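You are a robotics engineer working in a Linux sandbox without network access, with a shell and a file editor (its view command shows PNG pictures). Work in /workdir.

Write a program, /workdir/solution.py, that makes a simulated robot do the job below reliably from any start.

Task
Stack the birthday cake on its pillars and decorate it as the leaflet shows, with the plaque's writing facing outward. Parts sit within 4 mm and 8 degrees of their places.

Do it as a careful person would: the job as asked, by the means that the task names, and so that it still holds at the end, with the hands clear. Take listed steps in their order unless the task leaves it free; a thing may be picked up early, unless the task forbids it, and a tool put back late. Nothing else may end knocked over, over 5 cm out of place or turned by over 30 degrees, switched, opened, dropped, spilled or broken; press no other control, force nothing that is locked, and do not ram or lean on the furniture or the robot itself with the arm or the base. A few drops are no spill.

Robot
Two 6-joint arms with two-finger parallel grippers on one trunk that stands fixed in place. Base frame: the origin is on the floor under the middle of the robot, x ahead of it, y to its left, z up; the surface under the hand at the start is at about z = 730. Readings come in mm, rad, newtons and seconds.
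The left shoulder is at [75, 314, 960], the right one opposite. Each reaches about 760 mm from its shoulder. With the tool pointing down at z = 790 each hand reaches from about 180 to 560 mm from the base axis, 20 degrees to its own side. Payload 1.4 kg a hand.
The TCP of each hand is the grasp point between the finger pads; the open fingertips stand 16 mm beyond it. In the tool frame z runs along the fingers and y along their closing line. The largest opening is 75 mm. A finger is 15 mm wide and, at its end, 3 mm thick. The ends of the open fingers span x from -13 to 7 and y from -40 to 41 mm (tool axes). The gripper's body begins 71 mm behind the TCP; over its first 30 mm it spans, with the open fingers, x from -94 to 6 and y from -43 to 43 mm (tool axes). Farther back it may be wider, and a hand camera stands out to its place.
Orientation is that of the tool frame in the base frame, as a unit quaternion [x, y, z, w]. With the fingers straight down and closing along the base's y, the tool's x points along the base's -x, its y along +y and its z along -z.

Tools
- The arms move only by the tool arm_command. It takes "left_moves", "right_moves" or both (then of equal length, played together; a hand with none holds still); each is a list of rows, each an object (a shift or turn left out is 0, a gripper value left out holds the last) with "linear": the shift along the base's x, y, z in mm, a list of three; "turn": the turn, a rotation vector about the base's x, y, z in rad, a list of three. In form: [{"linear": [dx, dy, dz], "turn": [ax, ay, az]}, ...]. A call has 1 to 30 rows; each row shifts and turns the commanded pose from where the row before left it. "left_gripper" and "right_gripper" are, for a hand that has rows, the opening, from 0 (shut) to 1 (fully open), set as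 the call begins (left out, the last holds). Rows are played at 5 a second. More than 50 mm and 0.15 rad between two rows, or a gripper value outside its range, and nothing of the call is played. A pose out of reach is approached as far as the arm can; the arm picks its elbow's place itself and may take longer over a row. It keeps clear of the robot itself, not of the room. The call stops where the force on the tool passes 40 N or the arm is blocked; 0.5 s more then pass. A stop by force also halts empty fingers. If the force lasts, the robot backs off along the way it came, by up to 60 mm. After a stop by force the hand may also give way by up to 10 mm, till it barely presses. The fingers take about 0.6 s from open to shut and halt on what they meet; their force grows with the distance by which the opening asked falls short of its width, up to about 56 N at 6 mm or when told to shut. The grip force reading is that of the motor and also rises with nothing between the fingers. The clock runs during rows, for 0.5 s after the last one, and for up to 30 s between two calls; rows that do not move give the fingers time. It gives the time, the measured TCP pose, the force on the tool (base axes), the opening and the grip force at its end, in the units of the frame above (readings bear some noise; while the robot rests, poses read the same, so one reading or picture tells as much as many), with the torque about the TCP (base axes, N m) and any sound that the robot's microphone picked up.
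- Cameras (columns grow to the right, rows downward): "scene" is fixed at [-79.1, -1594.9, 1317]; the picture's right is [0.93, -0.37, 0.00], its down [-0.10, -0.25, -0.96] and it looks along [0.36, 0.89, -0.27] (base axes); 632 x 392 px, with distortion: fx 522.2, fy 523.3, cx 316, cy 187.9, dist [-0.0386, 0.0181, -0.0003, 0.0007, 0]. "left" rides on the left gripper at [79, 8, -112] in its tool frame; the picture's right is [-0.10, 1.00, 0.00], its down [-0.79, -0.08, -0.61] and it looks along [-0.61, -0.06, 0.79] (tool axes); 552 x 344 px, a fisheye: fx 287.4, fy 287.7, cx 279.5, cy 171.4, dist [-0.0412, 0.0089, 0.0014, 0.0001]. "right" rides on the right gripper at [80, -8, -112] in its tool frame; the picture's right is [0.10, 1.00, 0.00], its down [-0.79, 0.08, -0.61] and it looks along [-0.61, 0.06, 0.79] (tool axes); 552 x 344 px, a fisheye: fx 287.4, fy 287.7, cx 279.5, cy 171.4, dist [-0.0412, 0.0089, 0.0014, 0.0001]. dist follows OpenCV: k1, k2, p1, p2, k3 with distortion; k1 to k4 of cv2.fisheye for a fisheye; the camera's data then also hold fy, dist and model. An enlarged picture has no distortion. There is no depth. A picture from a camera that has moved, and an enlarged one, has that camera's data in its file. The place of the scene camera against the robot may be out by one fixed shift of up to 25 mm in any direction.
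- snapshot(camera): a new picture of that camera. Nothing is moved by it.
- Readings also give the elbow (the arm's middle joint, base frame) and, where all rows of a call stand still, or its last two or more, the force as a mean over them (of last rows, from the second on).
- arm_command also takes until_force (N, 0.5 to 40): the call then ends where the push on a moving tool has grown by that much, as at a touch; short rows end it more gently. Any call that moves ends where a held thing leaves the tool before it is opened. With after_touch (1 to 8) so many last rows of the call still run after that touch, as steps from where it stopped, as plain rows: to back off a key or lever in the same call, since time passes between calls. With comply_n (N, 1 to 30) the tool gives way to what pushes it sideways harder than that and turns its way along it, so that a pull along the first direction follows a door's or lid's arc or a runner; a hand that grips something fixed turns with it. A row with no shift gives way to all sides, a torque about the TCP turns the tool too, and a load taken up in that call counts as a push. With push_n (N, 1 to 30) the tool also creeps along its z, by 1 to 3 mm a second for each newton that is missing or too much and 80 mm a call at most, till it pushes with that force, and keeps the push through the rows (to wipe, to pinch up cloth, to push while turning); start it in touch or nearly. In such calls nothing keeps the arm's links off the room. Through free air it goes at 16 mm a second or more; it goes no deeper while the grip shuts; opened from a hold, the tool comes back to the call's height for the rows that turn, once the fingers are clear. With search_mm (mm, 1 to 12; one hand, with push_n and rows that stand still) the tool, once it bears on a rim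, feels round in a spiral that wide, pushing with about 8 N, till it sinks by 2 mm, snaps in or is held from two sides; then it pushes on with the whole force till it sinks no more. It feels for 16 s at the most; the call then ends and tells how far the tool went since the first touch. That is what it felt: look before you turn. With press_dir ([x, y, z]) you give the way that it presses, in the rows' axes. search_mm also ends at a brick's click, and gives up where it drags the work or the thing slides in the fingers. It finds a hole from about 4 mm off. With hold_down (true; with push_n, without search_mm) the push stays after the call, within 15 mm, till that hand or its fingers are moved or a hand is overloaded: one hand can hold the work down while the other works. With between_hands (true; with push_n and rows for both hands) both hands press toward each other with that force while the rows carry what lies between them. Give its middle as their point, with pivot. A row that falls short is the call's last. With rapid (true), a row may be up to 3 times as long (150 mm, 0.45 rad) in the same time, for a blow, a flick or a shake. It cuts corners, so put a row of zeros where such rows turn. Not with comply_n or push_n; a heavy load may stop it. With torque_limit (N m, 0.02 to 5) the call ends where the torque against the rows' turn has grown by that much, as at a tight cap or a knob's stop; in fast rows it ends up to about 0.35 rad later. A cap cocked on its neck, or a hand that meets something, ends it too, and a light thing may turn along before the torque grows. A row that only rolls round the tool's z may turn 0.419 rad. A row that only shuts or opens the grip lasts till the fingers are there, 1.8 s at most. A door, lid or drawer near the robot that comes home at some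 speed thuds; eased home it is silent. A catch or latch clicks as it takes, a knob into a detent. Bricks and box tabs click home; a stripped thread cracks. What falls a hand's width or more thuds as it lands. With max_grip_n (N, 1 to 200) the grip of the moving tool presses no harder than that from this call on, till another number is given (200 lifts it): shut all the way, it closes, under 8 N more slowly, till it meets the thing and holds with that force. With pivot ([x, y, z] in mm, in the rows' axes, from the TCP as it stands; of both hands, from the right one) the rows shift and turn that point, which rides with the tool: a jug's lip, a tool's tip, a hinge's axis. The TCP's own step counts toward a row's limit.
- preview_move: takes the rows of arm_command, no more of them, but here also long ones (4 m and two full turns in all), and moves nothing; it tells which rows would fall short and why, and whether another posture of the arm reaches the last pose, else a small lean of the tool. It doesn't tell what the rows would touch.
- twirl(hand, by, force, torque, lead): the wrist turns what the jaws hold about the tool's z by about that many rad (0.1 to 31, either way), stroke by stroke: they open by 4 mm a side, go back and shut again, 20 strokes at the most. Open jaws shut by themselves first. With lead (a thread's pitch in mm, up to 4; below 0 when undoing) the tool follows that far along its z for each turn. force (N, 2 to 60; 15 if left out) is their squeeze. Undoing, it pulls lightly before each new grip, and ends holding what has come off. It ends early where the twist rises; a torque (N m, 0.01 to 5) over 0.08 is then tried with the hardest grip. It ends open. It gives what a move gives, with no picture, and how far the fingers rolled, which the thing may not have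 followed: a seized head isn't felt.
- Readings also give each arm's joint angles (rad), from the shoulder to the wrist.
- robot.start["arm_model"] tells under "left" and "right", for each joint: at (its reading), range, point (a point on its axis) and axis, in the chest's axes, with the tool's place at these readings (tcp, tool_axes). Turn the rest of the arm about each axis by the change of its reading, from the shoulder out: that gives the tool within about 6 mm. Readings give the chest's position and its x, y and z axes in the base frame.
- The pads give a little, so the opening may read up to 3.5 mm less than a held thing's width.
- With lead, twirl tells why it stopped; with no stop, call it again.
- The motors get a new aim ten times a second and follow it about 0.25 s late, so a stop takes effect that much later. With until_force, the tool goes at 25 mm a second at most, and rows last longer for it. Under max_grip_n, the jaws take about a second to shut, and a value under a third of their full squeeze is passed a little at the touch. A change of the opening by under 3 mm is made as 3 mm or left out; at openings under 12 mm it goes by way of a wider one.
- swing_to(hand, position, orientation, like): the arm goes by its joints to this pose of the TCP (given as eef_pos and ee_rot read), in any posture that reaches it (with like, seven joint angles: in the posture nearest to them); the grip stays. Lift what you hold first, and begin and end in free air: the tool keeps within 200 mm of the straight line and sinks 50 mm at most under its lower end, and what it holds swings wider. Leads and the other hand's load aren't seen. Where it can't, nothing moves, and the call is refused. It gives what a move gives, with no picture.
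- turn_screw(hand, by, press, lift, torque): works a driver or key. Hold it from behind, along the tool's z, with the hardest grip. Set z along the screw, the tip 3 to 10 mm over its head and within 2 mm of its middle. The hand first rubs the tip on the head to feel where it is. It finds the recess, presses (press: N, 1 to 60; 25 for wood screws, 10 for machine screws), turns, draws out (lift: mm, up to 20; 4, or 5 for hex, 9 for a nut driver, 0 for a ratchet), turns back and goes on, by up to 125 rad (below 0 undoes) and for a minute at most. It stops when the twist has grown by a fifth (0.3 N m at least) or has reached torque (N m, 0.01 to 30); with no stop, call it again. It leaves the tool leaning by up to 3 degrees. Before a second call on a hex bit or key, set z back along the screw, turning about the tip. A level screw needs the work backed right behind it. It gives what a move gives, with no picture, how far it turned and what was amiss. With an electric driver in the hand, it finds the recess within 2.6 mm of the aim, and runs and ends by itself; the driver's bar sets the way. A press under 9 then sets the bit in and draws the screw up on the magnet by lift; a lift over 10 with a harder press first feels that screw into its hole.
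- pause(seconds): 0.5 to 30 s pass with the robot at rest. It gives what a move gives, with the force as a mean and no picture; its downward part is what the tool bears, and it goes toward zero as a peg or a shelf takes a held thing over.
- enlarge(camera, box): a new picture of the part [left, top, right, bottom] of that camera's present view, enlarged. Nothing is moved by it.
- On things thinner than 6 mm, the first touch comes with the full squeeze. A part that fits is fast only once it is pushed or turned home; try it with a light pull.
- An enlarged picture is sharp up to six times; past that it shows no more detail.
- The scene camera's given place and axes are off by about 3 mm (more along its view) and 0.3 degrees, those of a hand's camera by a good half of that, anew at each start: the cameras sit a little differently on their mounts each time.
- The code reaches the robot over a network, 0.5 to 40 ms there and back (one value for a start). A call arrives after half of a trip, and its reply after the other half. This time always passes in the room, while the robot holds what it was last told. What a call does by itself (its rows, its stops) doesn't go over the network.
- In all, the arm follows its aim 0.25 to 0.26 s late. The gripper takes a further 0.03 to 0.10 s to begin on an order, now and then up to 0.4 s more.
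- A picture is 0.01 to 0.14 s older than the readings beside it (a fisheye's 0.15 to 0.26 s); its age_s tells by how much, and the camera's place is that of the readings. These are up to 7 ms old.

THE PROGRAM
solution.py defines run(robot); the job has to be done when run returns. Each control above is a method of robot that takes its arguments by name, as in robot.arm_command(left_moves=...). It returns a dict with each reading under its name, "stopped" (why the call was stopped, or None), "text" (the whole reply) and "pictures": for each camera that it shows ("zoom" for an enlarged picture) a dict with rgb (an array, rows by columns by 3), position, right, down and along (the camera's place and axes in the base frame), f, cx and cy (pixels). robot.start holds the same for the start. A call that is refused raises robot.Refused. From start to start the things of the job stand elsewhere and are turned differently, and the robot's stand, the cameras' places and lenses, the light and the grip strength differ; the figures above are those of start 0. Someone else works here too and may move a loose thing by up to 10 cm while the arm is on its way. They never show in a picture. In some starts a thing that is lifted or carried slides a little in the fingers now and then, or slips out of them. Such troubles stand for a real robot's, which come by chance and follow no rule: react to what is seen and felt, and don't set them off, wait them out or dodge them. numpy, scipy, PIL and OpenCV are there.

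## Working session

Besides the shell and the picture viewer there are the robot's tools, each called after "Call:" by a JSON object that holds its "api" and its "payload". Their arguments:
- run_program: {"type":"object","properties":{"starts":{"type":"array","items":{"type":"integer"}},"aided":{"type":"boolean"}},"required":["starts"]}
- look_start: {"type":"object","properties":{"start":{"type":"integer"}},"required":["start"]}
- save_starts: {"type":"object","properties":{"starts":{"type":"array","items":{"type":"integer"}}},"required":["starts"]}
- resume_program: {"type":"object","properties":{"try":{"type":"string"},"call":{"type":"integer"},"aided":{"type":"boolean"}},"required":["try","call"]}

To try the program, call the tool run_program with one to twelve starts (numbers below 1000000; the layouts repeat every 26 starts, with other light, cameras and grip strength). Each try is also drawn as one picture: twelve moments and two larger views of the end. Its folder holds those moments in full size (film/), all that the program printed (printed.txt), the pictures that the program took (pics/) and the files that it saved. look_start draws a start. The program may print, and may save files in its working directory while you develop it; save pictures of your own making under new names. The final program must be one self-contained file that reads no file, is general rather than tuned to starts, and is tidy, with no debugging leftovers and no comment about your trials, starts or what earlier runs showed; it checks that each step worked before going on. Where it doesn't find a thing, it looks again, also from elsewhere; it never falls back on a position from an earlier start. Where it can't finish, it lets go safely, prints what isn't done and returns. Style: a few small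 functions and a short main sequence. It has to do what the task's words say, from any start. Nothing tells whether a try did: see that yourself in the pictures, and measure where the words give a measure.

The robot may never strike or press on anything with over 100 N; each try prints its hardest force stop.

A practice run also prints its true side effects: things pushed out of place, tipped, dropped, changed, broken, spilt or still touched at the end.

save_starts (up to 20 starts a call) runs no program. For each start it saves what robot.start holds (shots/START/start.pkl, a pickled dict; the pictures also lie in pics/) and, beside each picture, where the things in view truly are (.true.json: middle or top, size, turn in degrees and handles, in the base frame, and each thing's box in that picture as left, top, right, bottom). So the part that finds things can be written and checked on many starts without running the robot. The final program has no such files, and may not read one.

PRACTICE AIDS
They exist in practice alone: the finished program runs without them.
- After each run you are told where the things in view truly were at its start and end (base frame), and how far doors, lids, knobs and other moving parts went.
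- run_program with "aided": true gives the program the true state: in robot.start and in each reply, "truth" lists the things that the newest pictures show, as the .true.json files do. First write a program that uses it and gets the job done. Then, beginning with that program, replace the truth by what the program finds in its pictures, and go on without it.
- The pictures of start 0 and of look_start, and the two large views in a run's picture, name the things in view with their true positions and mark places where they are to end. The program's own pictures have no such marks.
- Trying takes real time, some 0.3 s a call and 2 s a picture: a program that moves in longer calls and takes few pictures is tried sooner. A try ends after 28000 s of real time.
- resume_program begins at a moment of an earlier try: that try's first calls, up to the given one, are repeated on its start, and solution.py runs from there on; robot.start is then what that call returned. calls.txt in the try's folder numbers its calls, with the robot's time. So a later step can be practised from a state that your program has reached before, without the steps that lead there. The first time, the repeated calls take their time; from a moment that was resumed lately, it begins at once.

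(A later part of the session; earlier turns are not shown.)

```bash
cd /workdir; cat src/3_vision.py src/4_models.py
```

```text
# ---------------------------------------------------------------- vision

# Weights on log red, green and blue that make a colour stand out, and the contrast to expect of it.
COLOURS = {"pink": ((1, -2, 1), 0.8), "yellow": ((0, 1, -1), 0.7), "blue": ((-1, 0, 1), 0.8),
           "white": ((-1.075, -0.06, 0.985), 0.2), "dark": ((-0.5, -0.4, -0.1), 0.4), "light": ((0.5, 0.4, 0.1), 0.25)}


class View:
    """A picture from a hand camera, whole or enlarged round a point; valid while that arm rests."""

    def __init__(self, arm, point=None, half=None):
        self.arm = arm
        arm.belief.loosen(arm.drift, [0.0008] * 6)
        if point is None:
            self.take(arm.robot.snapshot(camera=arm.side)["pictures"][arm.side])
        else:
            self.take(arm.robot.start["pictures"][arm.side], arm.zero)
            size = np.clip(half * self.f[0] / norm(point - self.pose()[:3, 3]), 35, 150)
            centre = np.clip(self.project(point), size, np.array(self.log.shape[1::-1]) - size)
            corners = [int(v) for v in (*(centre - size), *(centre + size))]
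            self.take(arm.robot.enlarge(camera=arm.side, box=corners)["pictures"]["zoom"])

    def take(self, picture, q=None):
        self.log = np.log(cv2.GaussianBlur(picture["rgb"].astype(np.float32), (0, 0), 0.8) + 8)
        self.f = np.array([picture["f"], picture.get("fy", picture["f"])])
        self.c, self.dist = np.array([picture["cx"], picture["cy"]]), picture.get("dist")
        axes = Rotation.from_matrix(np.array([picture[k] for k in ("right", "down", "along")]).T).as_matrix()
        self.on_tool = inv(self.arm.fk(self.arm.q if q is None else q)) @ frame(picture["position"], axes)

    def pose(self):
        return self.arm.camera.pose() @ self.on_tool

    def project(self, X, pose=None):
        X = apply(inv(self.pose() if pose is None else pose), X)
        if self.dist is None:
            return X[..., :2] / np.maximum(X[..., 2:], 1) * self.f + self.c
        r = norm(X[..., :2], axis=-1, keepdims=True) + 1e-9
        angle = np.arctan2(r, X[..., 2:])
        return X[..., :2] / r * angle * np.polyval([*self.dist[::-1], 1], angle ** 2) * self.f + self.c

    def channel(self, colour):
        weights, contrast = COLOURS[colour]
        return self.log @ np.float32(weights) / contrast

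    def inside(self, uv):
        framed = np.all((uv > 3) & (uv < np.array(self.log.shape[1::-1]) - 4), -1)
        return framed if self.dist is None else framed & (norm(uv - self.c, axis=-1) < 285)

    def spots(self, colour, radius):
        """How much each pixel looks like the middle of a spot of that colour and size."""
        image = cv2.GaussianBlur(self.channel(colour), (0, 0), 0.35 * radius)
        ring = [cv2.warpAffine(image, np.c_[np.eye(2), polar(1.8 * radius + 1, angle)[:2]], image.shape[::-1],
                               borderMode=cv2.BORDER_REPLICATE) for angle in range(0, 360, 30)]
        spots = image - np.sort(ring, axis=0)[-3 if colour == "dark" else -5]
        for thing in self.arm.body[:2]:
            for solid in thing.solids:
                uv = self.project(apply(thing.pose(), solid.points))
                cv2.fillConvexPoly(spots, cv2.convexHull(np.int32(np.clip(uv, -9999, 9999))), 0)
        return spots


def hidden(eye, X, things, owners=None, margin=1.0):
    """Which of the points X do the things hide from the eye? No point is hidden by its owner."""
    result = np.zeros(len(X), bool)
    rays = (X - eye) / norm(X - eye, axis=1)[:, None]
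    for thing in things:
        back = inv(thing.pose())
        for solid in (s for s in thing.solids if s.planes is not None):
            near = norm(np.cross(rays, apply(thing.pose(), solid.centre) - eye), axis=1) < solid.radius + margin
            if owners is not None:
                near &= owners != id(solid) + id(thing)
            if near.any():
                result[near] |= solid.hides(apply(back, eye), apply(back, X[near]), margin)
    return result


def outlines(view, things, obstacles):
    """Points on the visible outlines of the things: (thing, solid, local points, normals in the picture)."""
    found, pose = [], view.pose()
    for thing in things:
        T = thing.pose()
        for solid in (s for s in thing.solids if s.colour):
            uv = view.project(apply(T, solid.points), pose)
            if not view.inside(uv).any() or apply(inv(pose) @ T, solid.points)[:, 2].min() < 10:
                continue
            hull = cv2.convexHull(np.float32(uv), returnPoints=False).ravel()
            sides = np.roll(uv[hull], -1, 0) - uv[hull]
            ends = np.r_[0, np.cumsum(norm(sides, axis=1) + 1e-9)]
            along = np.linspace(0, ends[-1], int(np.clip(ends[-1] / 5, 10, 70)), endpoint=False)
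            k = np.searchsorted(ends, along, "right") - 1
            share = ((along - ends[k]) / np.diff(ends)[k])[:, None]
            points = (1 - share) * solid.points[hull[k]] + share * solid.points[np.roll(hull, -1)[k]]
            normals = sides[k] @ [[0, -1], [1, 0]] / np.diff(ends)[k, None]
            found.append((thing, solid, points, normals))
    if not found:
        return []
    X = np.concatenate([apply(thing.pose(), points) for thing, _, points, _ in found])
    owners = np.concatenate([[id(solid) + id(thing)] * len(points) for thing, solid, points, _ in found])
    seen = view.inside(view.project(X)) & ~hidden(pose[:3, 3], X, obstacles, owners)
    seen = np.split(seen, np.cumsum([len(item[2]) for item in found]))
    return [(t, s, p[keep], n[keep]) for (t, s, p, n), keep in zip(found, seen) if keep.sum() > 2]


def sensitivity(view, thing, X, normals):
    """How the states move the points' pixels along the normals; also their pixels and pixels per mm."""
    pose = view.pose()
    uv, *moved = view.project(X + np.r_[np.zeros((1, 3)), np.eye(3)][:, None] * 0.01, pose)
    g = ((moved - uv) * normals).sum(-1).T / 0.01
    return np.c_[g, np.cross(X, g)] @ (thing.twists() - view.arm.camera.twists()), uv, norm(g, axis=1)


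def find_edges(image, uv, normals, reach, span):
    """Along each normal, the offset at which the image falls most, and by how much it falls."""
    steps = np.linspace(-1, 1, 31)
    offsets = steps * reach[:, None]
    before, after = (ndimage.map_coordinates(
        image, (uv[:, None] + (offsets + side * span[:, None])[..., None] * normals[:, None]).transpose(2, 0, 1)[::-1],
        order=1, mode="nearest") for side in (-1, 1))
    fall, rows = before - after, np.arange(len(uv))
    peaks = (fall[:, 1:-1] >= fall[:, :-2]) & (fall[:, 1:-1] >= fall[:, 2:])
    k = (np.clip(fall[:, 1:-1], 0, 0.8) * peaks * (1 - 0.7 * steps[1:-1] ** 2)).argmax(1) + 1
    a, b, c = fall[rows, k - 1], fall[rows, k], fall[rows, k + 1]
    fine = np.clip(0.5 * (a - c) / np.minimum(a - 2 * b + c, -1e-6), -0.5, 0.5)
    return offsets[rows, k] + fine * reach / 15, b * peaks[rows, k - 1]


def track(view, things, obstacles, prior, widest=7.0):
    """Fit the belief to the outlines in a picture. Returns the share of each thing's outline that fits."""
    belief = view.arm.belief
    P, images = belief.P, {colour: view.channel(colour) for colour in COLOURS}
    for number, narrowing in enumerate([1, 0.7, 0.45, 0.3, 0.15, 0, 0]):
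        if number % 2 == 0:
            samples = outlines(view, things, obstacles)
        rows, fits = [], {}
        for thing, solid, points, normals in samples:
            H, uv, scale = sensitivity(view, thing, apply(thing.pose(), points), normals)
            sigma = np.hypot(solid.sigma * scale, 0.3)
            doubt = np.minimum(3 * np.sqrt(np.abs((H @ P * H).sum(1))), widest * scale)
            reach = narrowing * doubt + 3 * sigma + 1
            offset, fall = find_edges(images[solid.colour], uv, normals, reach, np.maximum(1.2, reach / 12))
            trust = np.clip(4 * fall - 0.5, 0, 1) / (1 + (2.5 * offset / reach) ** 2) ** (1 + (narrowing < 0.4))
            rows.append((H, offset, trust / sigma ** 2 * min(1, 8 / len(uv))))
            fits.setdefault(thing, []).extend((fall > 0.2) & (np.abs(offset) < 2 * sigma + 0.3))
        if rows:
            belief.update(prior, *(np.concatenate(column) for column in zip(*rows)))
    return {thing: np.mean(fit) for thing, fit in fits.items() if len(fit) > 12}


def match(view, things, obstacles, prior, span=18):
    """Fit the belief coarsely by sliding the things' outlines over the picture as a whole."""
    samples, pose = outlines(view, things, obstacles), view.pose()
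    grid = np.arange(-span, span + 1, 1.5)
    shifts, score, slopes = box(grid, grid, [-10, -5, 0, 5, 10]) @ pose[:3, :3].T, 0, {}
    if not samples:
        return
    X = [apply(thing.pose(), points) for thing, _, points, _ in samples]
    blur = 1.2 * view.f[0] / np.median(norm(np.concatenate(X) - pose[:3, 3], axis=1))
    for colour in {solid.colour for _, solid, _, _ in samples}:
        slopes[colour] = np.stack(np.gradient(cv2.GaussianBlur(view.channel(colour), (0, 0), blur))[::-1], -1) * 2.5 * blur
    for (_, solid, _, normals), points in zip(samples, X):
        some = slice(0, None, len(points) // 12 + 1)
        uv = view.project(points[some] + shifts[:, None], pose)
        u, v = np.int32(np.clip(uv + 0.5, 0, np.array(view.log.shape[1::-1]) - 1)).transpose(2, 0, 1)
        score += (np.clip(-(slopes[solid.colour][v, u] * normals[some]).sum(-1), -0.1, 0.4) * view.inside(uv)).sum(1)
    shift = shifts[np.argmax(score * (1 - 0.2 * norm(shifts, axis=1) / span))]
    aims = [view.project(points.mean(0) + shift, pose) for points in X]
    for _ in range(3):
        rows = []
        for (thing, _, points, _), aim in zip(samples, aims):
            H, uv, scale = sensitivity(view, thing, apply(thing.pose(), [points.mean(0)] * 2), np.eye(2))
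            rows.append((H, aim - uv[0], 1 / len(aims) / scale ** 2))
        view.arm.belief.update(prior, *(np.concatenate(column) for column in zip(*rows)))


def landmarks(view, group):
    """The group's visible marks in a picture: (thing, its point, map of likely middles, pixels per mm)."""
    found, maps, eye = [], {}, view.pose()[:3, 3]
    for thing in group:
        for point, colour, radius in thing.marks:
            if hidden(eye, apply(thing.pose(), [point]), [other for other in group if other is not thing]).any():
                continue
            scale = view.f[0] / norm(apply(thing.pose(), point) - eye)
            key = colour, 1.25 ** round(np.log(np.clip(radius * scale, 2, 50)) / np.log(1.25))
            if key not in maps:
                maps[key] = view.spots(*key)
            found.append((thing, point, maps[key], scale))
    return found


def search(view, marks, middle, span, swing):
    """Try the marks at all shifts and turns about the middle; yields the likeliest motions."""
    grid = np.arange(-span, span + 1, 5.0)
    shifts, turns = box(grid, grid, [0]), [rot(UP * angle) for angle in np.arange(-swing, swing + 0.01, 0.07)]
    score = 0
    for thing, point, spots, scale in marks:
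        spots = ndimage.maximum_filter(np.clip(spots, 0, 0.5), int(8 * scale) | 1)
        spots = cv2.GaussianBlur(spots, (0, 0), 2.5 * scale)
        X = middle + np.array([R @ (apply(thing.pose(), point) - middle) for R in turns])
        uv = view.project(X[:, None] + shifts)
        score += view.inside(uv) * ndimage.map_coordinates(spots, uv.transpose(2, 0, 1)[::-1], order=1)
    for _ in range(5):
        turn, shift = np.unravel_index(score.argmax(), score.shape)
        yield frame(middle + shifts[shift], turns[turn]) @ frame(-middle)
        score[max(turn - 3, 0):turn + 4, norm(shifts - shifts[shift], axis=1) < 15] = 0


def align(view, marks, prior, motion):
    """Fit the belief coarsely to the marks, first seeking them where the motion takes them.

    Returns the share of the marks that were met.
    """
    marks = [mark for mark in marks if view.inside(view.project(apply(motion @ mark[0].pose(), mark[1])))]
    for reach in (10, 8, 5, 4):
        met = []
        for thing, point, spots, scale in marks:
            guess, size = view.project(apply(motion @ thing.pose(), point)), int(reach * scale) + 2
            if view.inside(guess):
                patch = cv2.getRectSubPix(spots, (2 * size + 1,) * 2, guess)
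                offset = np.array(np.unravel_index(patch.argmax(), patch.shape))[::-1] - size
                if patch.max() > 0.1 and norm(offset) < size - 0.5:
                    met.append((thing, point, guess + offset, 1 / (0.5 + 4 * scale ** 2 + 0.1 * offset @ offset)))
        for _ in range(3 if met else 0):
            rows = []
            for thing, point, spot, weight in met:
                H, uv, _ = sensitivity(view, thing, apply(thing.pose(), [point, point]), np.eye(2))
                rows.append((H, spot - uv[0], np.full(2, weight)))
            view.arm.belief.update(prior, *(np.concatenate(column) for column in zip(*rows)))
        motion = np.eye(4)
    return len(met) / max(len(marks), 4)


# ---------------------------------------------------------------- the things
# A tier's frame lies in the middle of its top; a part's frame is where it meets the surface that it stands in.

TABLE = 730.0
PILLAR_SEATS = [polar(50, angle) for angle in (0, 120, -120)]
ROSE_SEATS = {"pink": [polar(94, angle) for angle in (-60, 60, -140, 140)],
              "yellow": [polar(94, angle) for angle in (-20, 20, -100, 100)]}
PLAQUE_SEAT = polar(92, 180)
CANDLE_SEATS = [polar(42, angle) for angle in (-60, 0, -120, 60, 180, 120)]
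BLOCK_SEATS = np.array([(-28, -30, 0), (28, 30, 0), (28, -30, 0), (-28, 30, 2)])
TRAY_SEATS = box([-50.7, 0, 50.7], [104, 52, 0, -52, -104], [0])
TRAY = (["pink rose", "yellow rose"] * 2 + ["yellow rose", "pink rose", "yellow rose", "pink rose", "crown"]
        + ["candle"] * 6)
LOST, NUDGED, SEATED = [70, 70, 0.4, 0, 0, 0.3], [1, 1, 0, 0, 0, 0.006], [0.3, 0.3, 0.2, 0.008, 0.008, 0.01]
PILLAR_HEIGHT, PLATE_TOP, PLATE_BOTTOM = 63.0, -55.5, -59.0


def holes(seats, bore, rim):
    """Outlines and marks of chamfered holes in the icing."""
    return ([Solid(lathe([(z, radius)], seat), colour, 0.25) for seat in seats
             for z, radius, colour in ((0, rim, "white"), (-1, bore, "dark"))], [(seat, "dark", rim - 0.5) for seat in seats])


def holder(points, seats, bore):
    """A piece of wood with holes in its top."""
    return [Solid(points), *(Solid(lathe([(0, bore)], seat), "dark", 0.5) for seat in seats)], [(seat, "dark", bore) for seat in seats]


def large_tier():
    roses, pillars = holes(ROSE_SEATS["pink"] + ROSE_SEATS["yellow"], 3.5, 4.7), holes(PILLAR_SEATS, 5.6, 7.5)
    body = [Solid(lathe([(0, 111), (-2, 116), (-7, 118), (-55, 118)]), "white", 1.0),
            Solid(lathe([(-55, 119), (-78, 123)])), Solid(lathe([(-78, 140), (-90, 140)])),
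            Solid(box([-3.5, 3.5], [-20.75, 20.75], [0]) + PLAQUE_SEAT, "dark", 0.25)]
    return body + roses[0] + pillars[0], roses[1] + pillars[1]


def small_tier():
    candles, centre = holes(CANDLE_SEATS, 2.8, 4.0), holes([np.zeros(3)], 3.5, 4.7)
    body = [Solid(lathe([(0, 56.6), (-2, 61), (-6, 62.6), (-37.5, 62.6)]), "white", 1.0),
            Solid(lathe([(-37.5, 63), (-51, 63)]), "pink", 0.6), Solid(lathe([(-51, 67), (PLATE_TOP, 67)])),
            Solid(lathe([(PLATE_TOP, 84), (PLATE_BOTTOM, 84)]), "white", 0.5),
            *(Solid(lathe([(-74, 3), (-71, 6), (PLATE_BOTTOM, 6)], seat), "white") for seat in PILLAR_SEATS)]
    return body + candles[0] + centre[0], candles[1] + centre[1]


def pin(length, radius, taper):
    return Solid(lathe([(-length, 0.35 * radius), (taper - length, radius), (2, radius)]), "white", 0.25)


def pillar():
    profiles = [(0, 12.5), (4, 12.5), (5, 11.5)], [(2, 10.5), (50, 10.5)], [(47, 12.5), (61.5, 12.5), (63, 11)]
    socket = Solid(lathe([(PILLAR_HEIGHT, 7)]), "dark")
    return ([pin(43, 4.9, 7), *(Solid(lathe(profile), "white") for profile in profiles), socket],
            [(UP * PILLAR_HEIGHT, "dark", 5.5), (UP * 58, "white", 13), (UP * 5, "white", 13)])


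def plaque():
    corners = [np.r_[x, (polar(6, angle)[:2] + [20, 11]) * [sy, sz] + [0, 17]]
               for x in (-2.5, 2.5) for sy in (-1, 1) for sz in (-1, 1) for angle in range(0, 91, 30)]
    return [Solid(box([-2.5, 2.5], [-19.5, 19.5], [-12, 0]), "dark"), Solid(corners, "dark")], []


def rose(colour):
    head = lathe([(0, 8), (3, 13), (9, 16.5), (16, 16.5), (21, 9)])
    return [pin(23, 3, 2.4), Solid(head, colour, 0.9), Solid(lathe([(21.5, 3.2)]), "light", 0.2)], [(UP * 12, colour, 14)]


def crown():
    return ([pin(23, 3.5, 2.6), Solid(lathe([(0, 13.6), (22, 14)]), "yellow"), Solid(lathe([(22, 14), (32, 15.5)]))],
            [(UP * 14, "yellow", 14)])


def candle():
    return ([pin(19, 2.3, 1.8), Solid(lathe([(0, 7.5), (9, 7.5)]), "blue"), Solid(lathe([(9, 4), (50, 4), (55, 0.8)]), "blue"),
             Solid(lathe([(55, 0.6), (60, 0.6)]))], [(UP * 5, "blue", 6)])


# How each part is held: grip height, opening, width between the pads, squeeze, length of its pin, hand pitches.
Hold = collections.namedtuple("Hold", "height opening width force pin pitches")
HOLDS = {"pillar": Hold(47, 45, 22.5, 35, 43, (25, 30, 20, 35, 40, 45, 50, 55)),
         "plaque": Hold(26, 72, 50.4, 20, 12, (20, 15, 25, 30, 35, 40, 45)),
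         "pink rose": Hold(17, 48, 30, 20, 23, (25, 30, 20, 35, 15, 40)),
         "yellow rose": Hold(17, 48, 30, 20, 23, (25, 30, 20, 35, 15, 40)),
         "crown": Hold(19, 46, 28.5, 20, 23, (30, 35, 25, 40, 45, 20)),
         "candle": Hold(30, 24, 6.4, 25, 19, (30, 35, 25, 40, 45, 20))}
```

```bash
cd /workdir; cat src/5_world.py src/6_parts.py
```

```text
# ---------------------------------------------------------------- the bench

class Bench:
    """Both arms and all things, at first with only a rough idea of where these stand."""

    def __init__(self, robot):
        self.belief = Belief()
        self.left, self.right = Arm(robot, "left", self.belief), Arm(robot, "right", self.belief)
        self.things, self.found = [], set()
        furniture = [box([150, 1200], [-900, 700], [TABLE, 690]), box([-150, 163], [-440, 440], [820, 910])]
        self.room = self.add("room", ([Solid(piece) for piece in furniture], []), None, (0, 0, 0), [0] * 6)
        self.cake = self.add("large tier", large_tier(), None, (610, -10, TABLE + 90), LOST)
        self.stand = self.add("stand", holder(lathe([(0, 63), (-55, 63)]), PILLAR_SEATS, 6.8), None, (520, -270, TABLE + 55), LOST)
        self.tier = self.add("small tier", small_tier(), self.stand, -PLATE_BOTTOM * UP, SEATED)
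        self.block = self.add("block", holder(box([-57, 57], [-58, 58], [0, -49]), BLOCK_SEATS[:3], 5.6), None, (480, -450, TABLE + 49), LOST)
        self.pillars = [self.add("pillar", pillar(), self.block, seat, SEATED) for seat in BLOCK_SEATS[:3]]
        self.plaque = self.add("plaque", plaque(), self.block, BLOCK_SEATS[3], SEATED)
        self.tray = self.add("tray", holder(box([-76, 76], [-130, 130], [0, -31.5]), TRAY_SEATS, 3.5), None, (510, 290, TABLE + 31.5), LOST)
        models = {"pink rose": rose("pink"), "yellow rose": rose("yellow"), "crown": crown(), "candle": candle()}
        for name, seat in zip(TRAY, TRAY_SEATS):
            self.add(name, models[name], self.tray, seat, SEATED)
        self.beyond = self.add("rest of the table", ([Solid(box([-150, 300], [-85, -400], [0, 130]))], []), None, (0, 0, 0), [0] * 6)
        self.found.add(self.room)

    def add(self, name, model, parent, place, sigma):
        self.things.append(Thing(self.belief, name, *model).put(parent, frame(place), sigma))
        return self.things[-1]

    def group(self, root):
        """The thing and all that stands on it."""
        return [root] + [member for thing in self.things if thing.parent is root for member in self.group(thing)]

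    def standing(self, *but):
        return [thing for root in self.found for thing in self.group(root) if thing not in but]

    def obstacles(self):
        return self.standing() + [thing for arm in (self.left, self.right) for thing in arm.body + self.group(arm)[1:]]


class Clearance:
    """Tells how far a hand, with its arm and its load, would be from the things round it.

    Fingers set to a `width` are meant to work close to things, and count as 6 mm farther off than they are.
    """

    def __init__(self, bench, arm, width=None, but=(), load=()):
        other = bench.left if arm is bench.right else bench.right
        self.things = bench.standing(*but) + other.body + [other.camera] + bench.group(other)[1:]
        self.arm, self.around = arm, [(s, t.pose()) for t in self.things for s in t.solids if s.planes is not None]
        self.centres = np.array([apply(T, solid.centre) for solid, T in self.around])
        self.radii = np.array([solid.radius for solid, _ in self.around])
        half = (arm.width if width is None else width) / 2
        self.hand = [(s, frame([0, y, 0]), 6 * bool(width and y and s is t.solids[0]))
                     for t, y in zip(arm.body + [arm.camera], (half, -half, 0, 0)) for s in t.solids]
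        self.hand += [(s, inv(arm.pose()) @ t.pose(), 0) for t in load for s in t.solids if s.planes is not None]

    def at(self, q, most=30.0):
        T, joints, _ = self.arm.chain(q + self.arm.error())
        links, gap = np.r_[np.linspace(joints[4], joints[3], 3), np.linspace(joints[3], joints[2], 6)[1:]], most
        for solid, on_tool, allowance in self.hand:
            pose = T @ on_tool
            for k in np.flatnonzero(norm(self.centres - apply(pose, solid.centre), axis=1) < self.radii + solid.radius + gap):
                other, relative = self.around[k][0], inv(self.around[k][1]) @ pose
                gap = min(gap, allowance + other.distance(apply(relative, solid.points)).min(),
                          allowance + solid.distance(apply(inv(relative), other.points)).min())
        for k in np.flatnonzero(norm(self.centres - links[:, None], axis=2).min(0) < self.radii + 45 + gap):
            gap = min(gap, self.around[k][0].distance(apply(inv(self.around[k][1]), links)).min() - 45)
        return gap

    def along(self, path, most=30.0):
        return -np.inf if path is None else min(self.at(q, most) for q in path)


def travel(bench, arm, goal):
    """Take the hand to the goal by the shortest clear way that leads over one stop near each end."""
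    room, ends = Clearance(bench, arm, load=bench.group(arm)[1:]), [arm.q, arm.posture(goal)]
    if ends[1] is None:
        raise Trouble(f"the {arm.side} arm cannot reach")
    poses, gaps = [arm.pose(), goal], [room.at(q) for q in ends]

    def clear(path):
        for q in path[::2] + path[1::2]:
            T = arm.fk(q + arm.error())
            needed = min(margin, *(gap - 2 + 0.4 * norm((T - end)[:2, 3]) for gap, end in zip(gaps, poses)))
            if room.at(q, needed) < needed:
                return False
        return True

    @functools.cache
    def leg(end, stop):
        """From an end straight up, and then aside to the stop."""
        corners = [raised(poses[end], 30)] * int(stop[2] > 30) + [frame(stop) @ poses[end]]
        path = arm.line(corners, 25, ends[end]) if any(stop) else []
        return [ends[end]] + path if path is not None and clear(path) else None

    shifts = [polar(radius, angle, z) for z in (0, 30, 60, 100, 150) for radius, angle in [(0, 0), *((80, a) for a in range(0, 360, 60))]]
    length = lambda pair: norm(pair[0]) + norm(pair[1]) + norm(poses[0][:3, 3] + pair[0] - goal[:3, 3] - pair[1])
    routes = sorted(itertools.product(map(tuple, shifts), repeat=2), key=length)
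    for margin in (22, 14, 7):
        leg.cache_clear()
        for first, last in itertools.islice(((a, b) for a, b in routes if leg(0, a) and leg(1, b)), 150):
            out, back = leg(0, first), leg(1, last)
            middle = list(np.linspace(out[-1], back[-1], int(np.abs(out[-1] - back[-1]).max() / 0.07) + 2))
            if clear(middle[1:-1]):
                return arm.follow(eased(out[1:] + middle[1:-1] + back[::-1]))
    raise Trouble(f"no clear way for the {arm.side} arm")


def park(bench, arm):
    side = 1 if arm is bench.left else -1
    travel(bench, arm, frame([270, 430 * side, 990], pointing(30 * side, 5)))


def look(bench, arm, things, point=None, half=None):
    """Take a picture and fit the belief to these things in it. Returns how well each one fits."""
    return track(View(arm, point, half), things, bench.obstacles(), bench.belief.save())


def viewpoint(point, azimuth, pitch, distance, lean=22):
    """The tool pose from which the hand's camera sees the point in the free half of its picture."""
    R = pointing(azimuth, pitch)
    return frame(point - R @ (distance * rot([0, -np.radians(lean), 0])[:, 2] + [79, 0, -112]), R)


def recognise(bench, view, root, swing):
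    """Seek a thing, with all that stands on it, anywhere near its believed place in the picture."""
    group, prior = bench.group(root), bench.belief.save()
    marks = landmarks(view, group)
    for motion in search(view, marks, root.pose()[:3, 3], 150, swing):
        if align(view, marks, prior, motion) > 0.6:
            fits = track(view, group, set(bench.obstacles() + group), prior)
            if fits and np.mean(list(fits.values())) > 0.45:
                return True
        bench.belief.restore(prior)
    return False


def confirm(bench, view, root):
    """Fit a thing, with all that stands on it, if it is within two centimetres of its believed place."""
    group, obstacles, prior = bench.group(root), bench.obstacles(), bench.belief.save()
    match(view, group, obstacles, prior)
    fits = track(view, group, obstacles, prior)
    if fits and np.mean(list(fits.values())) > 0.45:
        return True
    bench.belief.restore(prior)
    return False


def find(bench, arm, root):
    """Find a thing afresh, looking from one place after another."""
    root.put(None, root.pose(), LOST)
    middle = root.pose()[:3, 3]
    for shift in ([0, 0, 0], [-90, 0, 0], [80, 0, 0], [0, 90, 0], [0, -90, 0]):
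        point = middle + shift
        for pitch in (15, 25, 35):
            pose = viewpoint(point, arm.azimuth(point), pitch, 400)
            if arm.posture(pose) is not None:
                travel(bench, arm, pose)
                if recognise(bench, View(arm), root, 0.63 if root in (bench.tray, bench.block) else 0.42):
                    bench.found.add(root)
                    return
                break
    raise Trouble(f"the {root.name} was not found")


# ---------------------------------------------------------------- placing parts

def root_of(thing):
    return root_of(thing.parent) if isinstance(thing.parent, Thing) else thing


def watch(bench, arm, root, point, half):
    """Look at a thing and what stands on it, and at the hand's load. Returns how well each fits."""
    for part in bench.group(arm)[1:]:
        bench.belief.loosen(part.index, [0.3, 0.1, 0.3, 0.004, 0.01, 0.004])
    return look(bench, arm, bench.group(root) + bench.group(arm)[1:], point, half)


def approach(bench, arm, thing, pose):
    """Go to pose(), a pose near the thing, and make sure that the thing still stands where it was."""
    root = root_of(thing)
    for _ in range(3):
        travel(bench, arm, pose())
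        bench.belief.loosen(root.index, NUDGED)
        if confirm(bench, View(arm, thing.pose()[:3, 3], 110), root):
            return
        print('  LOST', root.name)  # dev
        find(bench, arm, root)
    raise Trouble(f"the {thing.name} is not to be seen")


def rate(arm, room, pose, rise, sight):
    """How good a tool pose is, from `rise` above it down to it: by its clearance, view and joint angles."""
    q = arm.posture(raised(pose, rise))
    path = None if q is None else arm.line([pose], 25, q)
    if path is None:
        return -np.inf
    eye, spots = apply(pose, [80, 0, -112]), sight + np.outer([0, 12, 24], UP)
    blind = sum(hidden(eye, spots, room.things, margin=margin).sum() for margin in (2.0, 7.0))
    stretched = max(0, 1 - min(q[2], path[-1][2])) + max(0, q[3] - 1.25)
    twisted = abs(path[-1][5]) + 2 * abs(path[-1][4] - np.pi / 2)
    gap = room.along([q] + path, 12.0)
    return min(gap, 4 * gap - 9) - blind - 20 * stretched - twisted


def choose(bench, arm, part, place, along=()):
    """The hand's pitch and its azimuths for taking the part and for having it at the place.

    Where things go `along` with the part, the hand keeps its azimuth.
    """
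    hold, best = HOLDS[part.name], (-np.inf,)
    ends = [(part.pose(), Clearance(bench, arm, hold.opening, but=[part])),
            (place, Clearance(bench, arm, hold.opening, but=[part, *along]))]
    azimuths = [[bearing(T[:3, 0])] if part is bench.plaque else arm.azimuth((place if along else T)[:3, 3]) + np.arange(-75, 76, 15)
                for T, _ in ends]
    for rank, pitch in enumerate(hold.pitches):
        scores = np.array([[rate(arm, room, frame(T[:3, 3] + UP * hold.height, pointing(azimuth, pitch)), hold.pin + 25, T[:3, 3] + UP * 4)
                            for azimuth in angles] for (T, room), angles in zip(ends, azimuths)])
        first, last = [scores.min(0).argmax()] * 2 if along else scores.argmax(1)
        best = max(best, (min(scores[0, first], scores[1, last]) - 0.4 * rank, pitch, azimuths[0][first], azimuths[1][last]))
        if best[0] > 7:
            break
    print('  choose', part.name, np.round(best, 1))  # dev
    if best[0] < -6:
        raise Trouble(f"no way to bring the {part.name} to its place")
    return best[1:]


def headroom(part):
    """How far the hand has to rise from its hold for the fingertips to clear the part."""
    return max(solid.points[:, 2].max() for solid in part.solids) - HOLDS[part.name].height + 22


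def grasp(bench, arm, part, azimuth, pitch):
    """Shut the fingers on a standing part; from then on the part belongs to the hand."""
    hold, root = HOLDS[part.name], root_of(part)
    pose = lambda height: frame(apply(part.pose(), UP * hold.height) + UP * height, pointing(azimuth, pitch))
    arm.grip(hold.opening)
    approach(bench, arm, part, lambda: pose(headroom(part) + 20))
    arm.move(pose(headroom(part)), step=10)
    watch(bench, arm, root, pose(0)[:3, 3], 60)
    arm.settle(pose(headroom(part)), tries=1)
    arm.move(pose(4), step=8)
    watch(bench, arm, root, pose(0)[:3, 3], 50)
    arm.settle(pose(0), tries=4)
    print('  grasp err', difference(arm.pose(), pose(0))[:3], end='')  # dev
    arm.grip(0, hold.force)
    arm.grip(0, hold.force)
    print(' width', arm.width)  # dev
    if abs(arm.width - hold.width) > 4:
        raise Trouble(f"the {part.name} is not in the fingers")
    on_tool = inv(arm.pose()) @ part.pose()
    on_tool[1, 3] -= apply(on_tool, UP * hold.height)[1]
    part.put(arm, on_tool, [0.7, 0.3, 0.7, 0.01, 0.02, 0.02])


def draw_out(arm, part):
    start, pin = arm.pose(), HOLDS[part.name].pin
    arm.move(raised(start, pin + 4), step=4, learn=False)
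    arm.move(raised(start, pin + 25), step=12)


def set_in(bench, arm, part, support, seat, azimuth):
    """Bring the held part over its hole, line its pin up and lower it until it sits."""
    pin = HOLDS[part.name].pin
    place = lambda: support.pose() @ frame(seat)
    tip = lambda: apply(part.local(), -UP * pin)
    miss = lambda: apply(inv(place()) @ part.pose(), -UP * pin)

    def pose(height, way=UP):
        """The tool pose that has the pin's tip so high over the hole."""
        T = place() @ inv(part.local())
        turn = 0 if part is bench.plaque else azimuth - bearing(np.cross(T[:3, 1], UP))
        return frame(way * height) @ place() @ frame(UP * pin, turned(turn)) @ inv(part.local())

    def sight(height):
        bench.belief.loosen(support.index, [0.4, 0.4, 0, 0, 0, 0])
        bench.belief.loosen(part.index, [0.3, 0.1, 0.3, 0.004, 0.01, 0.004])
        return look(bench, arm, [support, part], place()[:3, 3] + UP * height, 45)

    bench.belief.loosen(part.index, [1, 0.3, 1, 0.02, 0.05, 0.02])
    approach(bench, arm, support, lambda: pose(25))
    for _ in range(5):
        slant = arm.slant(place()[:3, 3])
        arm.move(pose(9, slant), step=8)
        for _ in range(4):
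            fits, before = sight(12), miss()
            print('   hover', (before - slant * before[2])[:2], round(before[2], 1), round(fits.get(part, 0), 2), round(fits.get(support, 0), 2), end='')  # dev
            arm.settle(pose(np.clip(before[2], 4, 8), slant), tip())
            print(' ->', (miss() - slant * miss()[2])[:2], round(miss()[2], 1))  # dev
            if norm(miss() - before) < 2.5:
                break
        arm.nudge(pose(-3, slant), tip(), learn=False)
        print('   in', miss(), end='')  # dev
        arm.haul(arm.pose(), pose(-10), tip(), -1.5 * UP, step=3)
        print(miss(), end='')  # dev
        if miss()[2] > -6.5:
            arm.shake()
            print(' shaken', miss(), end='')  # dev
        if miss()[2] < -6.5:
            break
    else:
        raise Trouble(f"the {part.name} does not find its hole")
    arm.haul(arm.pose(), pose(-pin), tip(), -2 * UP, step=4)
    print('   down', miss() + UP * pin, end='')  # dev
    arm.haul(arm.pose(), pose(-pin), tip(), -5 * UP)
    print('   pushed', miss() + UP * pin, arm.load(tip()))  # dev


def let_go(bench, arm, part, support, seat):
    """Open the fingers, lift the hand off and check that the part sits in its place."""
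    arm.relax()
    arm.grip(HOLDS[part.name].opening)
    spin = bearing((inv(support.pose()) @ part.pose())[:3, 0]) * (part is not bench.plaque)
    part.put(support, frame(seat, turned(spin)), [0.3, 0.3, 1.5, 0.025, 0.025, 0.02])
    arm.move(raised(arm.pose(), headroom(part) + 8), step=8)
    fits = watch(bench, arm, root_of(support), apply(part.pose(), UP * 15), 60)
    print('  left', round(fits.get(part, 0), 2), bench.belief.x[part.index][:3], np.degrees(bench.belief.x[part.index][3:]))  # dev


def transfer(bench, arm, name, support, seat):
    """Take the nearest free part of that name and set it into the seat."""
    free = [thing for thing in bench.things if thing.name == name and thing.parent in (bench.block, bench.tray)]
    part = min(free, key=lambda thing: norm(thing.pose()[:3, 3] - arm.points[0]))
    pitch, taking, setting = choose(bench, arm, part, support.pose() @ frame(seat))
    grasp(bench, arm, part, taking, pitch)
    draw_out(arm, part)
    set_in(bench, arm, part, support, seat, setting)
    let_go(bench, arm, part, support, seat)
```

```bash
cd /workdir; cat src/7_slide.py src/8_tier.py tools/log.py tools/dev.py tools/res.py tools/shot.py tools/offb.py /tmp/dry1.py
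```

```text
# ---------------------------------------------------------------- sliding things over the table

def dragged(pose, seat, shifts):
    """Where the large tier's middle ends, and how far it is turned, when the pillar in that seat makes the shifts."""
    handle, angle = apply(pose, seat)[:2] + shifts, np.full(len(shifts), np.radians(bearing(pose[:3, :3] @ seat)))
    radius, friction_radius = norm(seat), 93
    for _ in range(10):
        sideways = np.cos(angle) * shifts[:, 1] - np.sin(angle) * shifts[:, 0]
        angle = angle + radius * sideways / 10 / (radius ** 2 + friction_radius ** 2)
    return handle - radius * np.c_[np.cos(angle), np.sin(angle)], (np.degrees(angle) - bearing(seat) + 180) % 360 - 180


def best_drag(cake, seat, goal, yaw):
    """The shift of a pillar that brings the large tier nearest to the goal and yaw: (miss, shift, new pose)."""
    shifts = box(np.arange(-250, 251, 5), np.arange(-120, 121, 5), [0])
    middles, yaws = dragged(cake.pose(), seat, shifts[:, :2])
    misses = norm(np.c_[(middles - goal) / [12, 12], (yaws - yaw) / 6], axis=1)
    k = misses.argmin()
    return misses[k], shifts[k], frame([*middles[k], cake.pose()[2, 3]], turned(yaws[k]))


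def free_spot(bench, wish):
    """The spot nearest to the wish where the large tier's board is clear of the stand, the tray and the block."""
    spots = box(np.arange(-10, 121, 5), np.arange(-80, 81, 5), [TABLE + 10]) + [*wish, 0]
    gaps = [thing.solids[0].distance(apply(inv(thing.pose()), spots)) for thing in (bench.stand, bench.tray, bench.block)]
    return spots[np.argmin(norm(spots[:, :2] - wish, axis=1) + 5 * np.maximum(0, 158 - np.min(gaps, 0))), :2]


def slide_cake(bench, wish, yaw, handles=3):
    """Slide the large tier toward that spot and yaw, by so many of its pillars in turn."""
    arm, cake, goal = bench.right, bench.cake, free_spot(bench, wish)
    miss = lambda: norm([*(cake.pose()[:2, 3] - goal) / [12, 12], (bearing(cake.pose()[:3, 0]) - yaw) / 6])
    for _ in range(handles):
        if miss() < 1.6:
            return
        pillar = min((p for p in bench.pillars if p.parent is cake), key=lambda p: best_drag(cake, p.base[:3, 3], goal, yaw)[0])
        seat, force = pillar.base[:3, 3], 7.0
        pitch, taking, _ = choose(bench, arm, pillar, best_drag(cake, seat, goal, yaw)[2] @ frame(seat), bench.group(cake))
        grasp(bench, arm, pillar, taking, pitch)
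        start, peg = arm.pose(), apply(pillar.local(), np.zeros(3))
        for _ in range(8):
            shift = best_drag(cake, seat, goal, yaw)[1]
            if norm(shift) < 13:
                break
            before, way = pillar.pose()[:3, 3], shift / norm(shift)
            here = frame((before - apply(start, peg)) * [1, 1, 0]) @ start
            arm.haul(here, frame(way * min(norm(shift), 70)) @ here, peg, force * way - UP)
            moved = (pillar.pose()[:3, 3] - before) * [1, 1, 0]
            force = np.clip(arm.load(peg) @ way, 5, 11) if norm(moved) > 20 else force + 0.5
            (middle,), (angle,) = dragged(cake.pose(), seat, moved[None, :2])
            cake.put(None, frame([*middle, TABLE + 90], turned(angle)), [5, 5, 0.4, 0, 0, 0.1])
            seen = confirm(bench, View(arm, cake.pose()[:3, 3], 130), cake)
            print('   drag', shift, moved, arm.load(peg), np.round([*middle, angle]), seen, cake.pose()[:2, 3], round(bearing(cake.pose()[:3, 0])))  # dev
            if not seen:
                break
        let_go(bench, arm, pillar, cake, seat)


# ---------------------------------------------------------------- the small tier

def shove(bench, thing, goal, force):
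    """Draw the stand to the goal, with the open fingers cupped round the top edge of it or of the tier on it."""
    arm, stand, point = bench.right, bench.stand, np.array([5, 0, 1.0])
    way = lambda: (np.r_[goal, 0] - thing.pose()[:3, 3]) * [1, 1, 0]

    def stride():
        """The next stretch of the way, bent round the large tier."""
        step = way() * min(1, 60 / norm(way()))
        radial = (thing.pose()[:3, 3] + step - bench.cake.pose()[:3, 3]) * [1, 1, 0]
        return step + radial * max(0, 215 / norm(radial) - 1)

    def pose(gap, pitch):
        away = bearing(-stride())
        return frame(thing.pose()[:3, 3] + polar(50.5 + gap, away, -3), pointing(away, pitch)) @ frame(-point)

    arm.grip(70)
    room = Clearance(bench, arm, but=[thing, stand])
    pitch = max(range(15, 50, 5), key=lambda p: min(rate(arm, room, T, 30, T[:3, 3]) for T in
                                                    (pose(10, p), frame(way()) @ pose(0, p))) - p / 10)
    approach(bench, arm, thing, lambda: raised(pose(10, pitch), 30))
    arm.move(pose(8, pitch), step=8)
    watch(bench, arm, stand, thing.pose()[:3, 3], 90)
    for _ in range(8):
        if norm(way()) < 12:
            break
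        start, ahead = pose(0, pitch), stride() / norm(stride())
        poses = glide(arm.pose(), start, 2) + glide(start, frame(stride()) @ start, 5)
        drive({arm: arm.strained(poses, point, force * (ahead - UP * np.tan(np.radians(pitch))))})
        moved = (apply(arm.pose(), point) - apply(start, point)) * [1, 1, 0]
        stand.put(None, frame(moved) @ stand.pose(), [4, 4, 0.3, 0, 0, 0.06])
        seen = confirm(bench, View(arm, thing.pose()[:3, 3], 90), stand)
        print('   shove', pitch, moved, arm.load(point), seen, stand.pose()[:2, 3], round(bearing(stand.pose()[:3, 0])))  # dev
    arm.relax()
    arm.move(frame(-10 * arm.pose()[:3, 0] * [1, 1, 0] + 5 * UP) @ arm.pose(), raised(arm.pose(), 45), step=8)


class Slot:
    """A hand turned on its side. The plate's rim lies on its lower finger, and the upper one keeps it there.

    The fingers never shut on the plate, as they would crush it.
    """

    GAP, SLOPE, SQUEEZE = 13.0, 30, 2.2

    def __init__(self, arm, angle, roll, swing):
        R = pointing(angle + 180, 90 - self.SLOPE, roll)
        lower = -np.sign(R[2, 1])
        self.arm, self.outward, self.weight = arm, polar(1, angle), 2.7
        self.point = np.array([-3, lower * self.GAP / 2, 8])
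        self.on_tier = frame(polar(84, angle, PLATE_BOTTOM), rot(-lower * R[:, 1] * np.radians(swing)) @ R) @ frame(-self.point)

    def pose(self, tier, out):
        return frame(tier.pose()[:3, 3] + out * self.outward) @ self.on_tier

    def contact(self):
        return apply(self.arm.pose(), self.point)

    def enter(self, bench):
        arm, tier = self.arm, bench.tier
        arm.grip(24)
        approach(bench, arm, tier, lambda: self.pose(tier, 45))
        for out in (22, 10, 2):
            arm.move(self.pose(tier, out), step=5)
            fits = watch(bench, arm, bench.stand, self.contact() - 30 * self.outward, 70)
            print('   slot', arm.side, out, difference(arm.pose(), self.pose(tier, out))[:3], round(fits.get(tier, 0), 2), end='')  # dev
            arm.settle(self.pose(tier, out), self.point)
            print(' ->', difference(arm.pose(), self.pose(tier, out))[:3])  # dev
        arm.grip(self.GAP)

    def plan(self, contact, turn, steps, share):
        """Commands that bring the rim's place to that point, with the hand turned by so many degrees."""
        goal = frame(contact, turned(turn) @ self.on_tier[:3, :3]) @ frame(-self.point)
        poses = [between(self.arm.pose(), goal, s) for s in np.linspace(0, 1, steps)]
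        return self.arm.strained(poses, self.point, share[0] * self.weight * UP - share[1] * self.SQUEEZE * turned(turn) @ self.outward)


def bear(bench, slots, goal, step=6.0, share=(1, 1), learn=True):
    """Carry the small tier on both hands to the goal, then look where it is."""
    tier = bench.tier
    before = np.array([slot.contact() for slot in slots])
    aims = apply(goal @ inv(tier.pose()), before)
    turn = bearing(aims[0] - aims[1]) - bearing(slots[0].outward)
    steps = max(4, int(norm(aims - before, axis=1).max() / step) + 2)
    drive({slot.arm: slot.plan(aim, turn, steps, share) for slot, aim in zip(slots, aims)})
    after = np.array([slot.contact() for slot in slots])
    for slot, aim, reached in zip(slots, aims, after):
        slot.weight = np.clip(slot.weight + learn * 0.05 * (aim - reached)[2], 1.5, 4.5)
    old, new = (ends[0] - ends[1] for ends in (before, after))
    motion = frame(after.mean(0), rot(np.cross(old, new) / norm(old) / norm(new))) @ frame(-before.mean(0))
    tier.put(None, motion @ tier.pose(), [4, 4, 4, 0.03, 0.03, 0.005])
    print('  bear', (after - aims).round(1).tolist(), 'gap', round(norm(new), 1), 'load', [slot.arm.load(slot.point).round(1).tolist() for slot in slots])  # dev
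    for slot in slots:
        view, prior, obstacles = View(slot.arm, tier.pose()[:3, 3] - 50 * UP, 130), bench.belief.save(), bench.obstacles()
        match(view, [tier], obstacles, prior, 9)
        fits = track(view, [tier] + bench.group(bench.cake), obstacles, prior)
        print(round(fits.get(tier, 0), 2), end=' ')  # dev
    print(tier.pose()[:3, 3], np.degrees(rotvec(tier.pose()[:3, :3])), [apply(inv(tier.pose()), slot.contact()).round(1).tolist() for slot in slots])  # dev


def stack(bench):
    """Lift the small tier off its stand with both hands and set its studs into the pillars."""
    tier, cake = bench.tier, bench.cake
    slots = [Slot(bench.right, -76, 90, -22), Slot(bench.left, 104, -90, -15)]
    for slot in slots:
        slot.enter(bench)
    start = tier.pose()
    tier.put(None, start, NUDGED)
    bench.found.add(tier)
    bear(bench, slots, start, share=(0.3, 1), learn=False)
    for height, step in ((10, 3), (25, 3), (135, 6)):
        bear(bench, slots, raised(start, height), step)
    seat = frame(UP * (PILLAR_HEIGHT - PLATE_BOTTOM))
    place = lambda height: raised(cake.pose() @ seat, height)
    studs = lambda: apply(inv(place(0)) @ tier.pose(), np.array(PILLAR_SEATS) - 74 * UP) - PILLAR_SEATS + 74 * UP
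    bear(bench, slots, between(tier.pose(), place(38), 0.5))
    bear(bench, slots, place(38))
    for _ in range(4):
        for _ in range(4):
            bear(bench, slots, place(22), 3, learn=False)
            print('   studs', studs().round(1).tolist())  # dev
            if norm(studs()[:, :2], axis=1).max() < 2:
                break
        bear(bench, slots, place(4), 3, learn=False)
        print('   studs', studs().round(1).tolist())  # dev
        if studs()[:, 2].max() < 10:
            break
    else:
        raise Trouble("the small tier's studs do not find the pillars")
    bear(bench, slots, place(-1), 3, share=(0, 0.4), learn=False)
    print('   studs', studs().round(1).tolist())  # dev
    bench.found.remove(tier)
    tier.put(cake, seat, [1.2, 1.2, 0.5, 0.005, 0.005, 0.02])
    for slot in slots:
        slot.arm.relax()
        slot.arm.grip(22)
    for slot in slots:
        slot.arm.move(frame(40 * slot.outward) @ slot.arm.pose(), step=5)
    for slot in slots:
        park(bench, slot.arm)


# ---- development logging
import pickle as _pickle
np.set_printoptions(precision=1, suppress=True, linewidth=200)
SHOTS, MARKS, CURRENT = [], {}, {}
def _all(b): return b.things + [t for a in (b.left, b.right) for t in a.body + [a.camera]] + [b.left, b.right]
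def _state(b, dtype=float):
    A = _all(b); used = np.flatnonzero(np.diag(b.belief.P) > 0)
    return dict(x=b.belief.x.copy(), used=used, P=b.belief.P[np.ix_(used, used)].astype(dtype), found=[A.index(t) for t in b.found],
                things=[(A.index(t.parent) if t.parent else None, t.base) for t in A[:-2]],
                arms=[{k: v for k, v in vars(a).items() if k not in ('robot', 'belief', 'camera', 'body')} for a in A[-2:]])
def _start(robot):
    start = {k: v for k, v in robot.start.items() if k != 'truth'}
    start['pictures'] = {c: dict(p, rgb=p['rgb'].shape) for c, p in start['pictures'].items()}
    return start
def _rebuild(robot, start, s):
    robot.start = dict(start, pictures={c: dict(p, rgb=np.zeros(p['rgb'], np.uint8)) for c, p in start['pictures'].items()})
    keep = Arm.synchronise; Arm.synchronise = lambda self: None
    b = Bench(robot); Arm.synchronise = keep; A = _all(b)
    b.belief.x, b.found = s['x'].copy(), {A[k] for k in s['found']}
    b.belief.P[:] = 0; b.belief.P[np.ix_(s['used'], s['used'])] = s['P']
    for t, (p, base) in zip(A, s['things']): t.parent, t.base = (None if p is None else A[p]), base
    for a, d in zip(A[-2:], s['arms']): vars(a).update(d)
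    return b
_init = Bench.__init__
def _bench_init(self, robot): _init(self, robot); CURRENT['bench'] = self
Bench.__init__ = _bench_init
_take = View.take
def _view_take(self, picture, q=None):
    _take(self, picture, q); b = CURRENT['bench']
    if q is None:
        self.n = len(SHOTS)
        SHOTS.append(dict(side=self.arm.side, f=self.f, c=self.c, dist=self.dist, on_tool=self.on_tool, prior=_state(b, np.float32),
                          image=cv2.imencode('.png', picture['rgb'])[1]))
View.take = _view_take
_track = track
def track(view, things, obstacles, prior, *a, **k):
    fits = _track(view, things, obstacles, prior, *a, **k)
    im = overlay(view, things, obstacles); n = view.n; A = _all(CURRENT['bench'])
    SHOTS[n].update(things=[A.index(t) for t in things], fits={A.index(t): v for t, v in fits.items()}, x=view.arm.belief.x.copy())
    cv2.putText(im, f"{n} " + " ".join(f"{t.name[:2]}{v:.1f}" for t, v in list(fits.items())[:8]), (4, im.shape[0] - 6), cv2.FONT_HERSHEY_SIMPLEX, 0.5, (0, 255, 255), 1)
    cv2.imwrite(f"ov_{n:03d}.jpg", im); print(f'[{n}]', end='')
    return fits
def dump():
    _pickle.dump((_start(CURRENT['bench'].left.robot), SHOTS), open('shots.pkl', 'wb'))
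def truth(robot, name, camera='scene'):
    return [(t['centre'], t['yaw'], t['tilt']) for t in robot.snapshot(camera=camera).get('truth', []) if name in t['name']]
def mark(b, name):
    """checkpoint for resumed tries"""
    robot = b.left.robot; r = robot.pause(seconds=0.5)
    MARKS[name] = dict(_state(b), clock=r['clock'], start=_start(robot))
    _pickle.dump(MARKS, open('marks.pkl', 'wb')); print('MARK', name, r['clock'])
def restore(robot):
    import base64, zlib
    s = _pickle.loads(zlib.decompress(base64.b64decode(STATE)))
    return _rebuild(robot, s['start'], s)
def overlay(view, things, obstacles, scale=1):
    im = np.clip(np.exp(view.log) - 8, 0, 255)
    im = np.ascontiguousarray(np.clip(im[..., ::-1] * min(2.0, 215 / np.percentile(im, 99)), 0, 255).astype(np.uint8))
    if scale != 1: im = cv2.resize(im, None, fx=scale, fy=scale, interpolation=cv2.INTER_CUBIC)
    px = lambda uv: np.int32(np.round(((uv + 0.5) * scale - 0.5) * 16))
    for t, s, p, n in outlines(view, things, obstacles):
        for uv in view.project(apply(t.pose(), p)): cv2.circle(im, tuple(px(uv)), 10, (0, 255, 0), -1, cv2.LINE_AA, 4)
    return im
# res.py RUNDIR MARK runfile : build a solution that resumes from a mark; prints the call number
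import sys,pickle,glob,zlib,base64
run,name,body=sys.argv[1:4]
s=pickle.load(open(f'runs/{run}/marks.pkl','rb'))[name]
src=''.join(open(f).read() for f in sorted(glob.glob('src/[1-8]_*.py'))+['tools/dev.py','tools/log.py'])
open('solution.py','w').write(src+f'\nFROM={name!r}\nSTATE={base64.b64encode(zlib.compress(pickle.dumps(s)))!r}\n'+open(body).read())
calls=[l.split() for l in open(f'runs/{run}/calls.txt') if l.split()[-1]=='pause']
print(run,'call',min(calls,key=lambda l:abs(float(l[1])-s['clock'])),s['clock'])
# offline access to the logged pictures: b,view,things=shot('037_start29',5)
exec(open('tools/offb.py').read())
_keep=(track,View.take); exec(open('tools/log.py').read()); track,View.take=_keep
np.set_printoptions(precision=2,suppress=True,linewidth=200)
_cache={}
def shots(run):
    if run not in _cache: _cache[run]=pickle.load(open(f'runs/{run}/shots.pkl','rb'))
    return _cache[run][1]
def shot(run,n,post=False):
    s=shots(run)[n]; b=_rebuild(Stub(None),_cache[run][0],s['prior']); v=View.__new__(View)
    v.arm=getattr(b,s['side']); v.f,v.c,v.dist,v.on_tool=s['f'],s['c'],s['dist'],s['on_tool']
    v.rgb=cv2.imdecode(s['image'],1); v.log=np.log(cv2.GaussianBlur(v.rgb.astype(np.float32),(0,0),0.8)+8)
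    if post and 'x' in s: b.belief.x=s['x'].copy()
    A=_all(b); return b,v,[A[k] for k in s.get('things',[])]
import pickle,time,sys,glob,json
exec(''.join(open(f).read() for f in sorted(glob.glob('src/[1-8]_*.py'))+['tools/dev.py']))
sys.path.insert(0,'tools'); from mont import mont
np.set_printoptions(precision=2,suppress=True,linewidth=200)
class Stub:
    Refused=KeyError
    def __init__(s,start): s.start=start
    def swing_to(s,**k): return s.start
def layout(s):
    """bench with the true layout"""
    d=pickle.load(open(f'shots/{s}/start.pkl','rb')); b=Bench(Stub(d)); th={}
    for c in ('scene','right','left'):
        for t in json.load(open(f'shots/{s}/pics/000_{c}.true.json'))['things']: th[t['name']]=t
    def put(thing,name,z,local=(0,0,0)):
        t=th[name]; R=rot(UP*np.radians(t['yaw']+90)); thing.put(None,frame(np.r_[t['centre'][:2],z]-R@local,R),[0]*6); b.found.add(thing)
    put(b.cake,'large cake tier',820); put(b.stand,'small cake tier',785); put(b.tray,'gold crown',761.5,(0,-52,0))
    return b

class Fake:
    """ideal robot for dry runs"""
    Refused=KeyError
    def __init__(s,start): s.start=start; s.time=0; s.calls=0
    def swing_to(s,**k): raise KeyError
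    def snapshot(s,**k): return {}
    enlarge=pause=snapshot
def dry(s):
    """bench whose arms go exactly where they are told"""
    global look,recognise,View,drive,confirm
    b=layout(s); b.log=[]
    def send(arm,commands,**o):
        for c in commands:
            b.log.append((arm,np.array(c)))
        arm.command=arm.q=np.array(commands[-1]); arm.robot.time+=len(commands)*0.2+0.5
        g=o.get(arm.side+'_gripper')
        if g is not None:
            arm.width=75*g; arm.body[0].base,arm.body[1].base=frame([0,arm.width/2,0]),frame([0,-arm.width/2,0])
    def drive(plans,**o):
        for arm,c in plans.items(): send(arm,c,**o)
    for a in (b.left,b.right): a.play=np.full(6,1e-9); a.robot=Fake(a.robot.start); a.STIFFNESS=np.full(6,1e12)
    look=lambda bench,arm,things,*a,**k:{t:1.0 for t in things}
    View=lambda *a,**k:None
    truth={t:t.pose() for t in (b.cake,b.stand,b.tray,b.block)}
    def recognise(bench,view,root,*a,**k):
        if root not in seen: root.put(None,truth[root],[0]*6); seen.add(root)
        return True
    seen=set(); confirm=lambda *a:True
    return b

def decorate(b):
    seats=PILLAR_SEATS+[PLAQUE_SEAT]
    for t,s in zip(b.pillars+[b.plaque],seats): t.put(b.cake,frame(s),[0]*6)
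    for c in ('pink','yellow'):
        for t,s in zip([t for t in b.things if t.name==c+' rose'],ROSE_SEATS[c]): t.put(b.cake,frame(s),[0]*6)
exec(open('tools/offb.py').read())
import sys
b=dry(int(sys.argv[1])); 
g=Arm.grip
def grip(s,w,f=200):
    g(s,w,f)
    if w==0: s.width=HOLDS[CUR[0]].width
Arm.grip=grip
CUR=['pillar']; _g=grasp
def grasp(b,a,p,*k): CUR[0]=p.name; _g(b,a,p,*k)
SHOTS=[]; Bench=lambda r:b; dump=lambda:0; mark=lambda b,n:print('MARK',n); truth=lambda *a:''; match=lambda *a:0; track=lambda *a:{}
b.found={b.room}
exec(open(sys.argv[2]).read()); t=time.time(); run(b.left.robot); print(time.time()-t, b.left.robot.time+b.right.robot.time)
```

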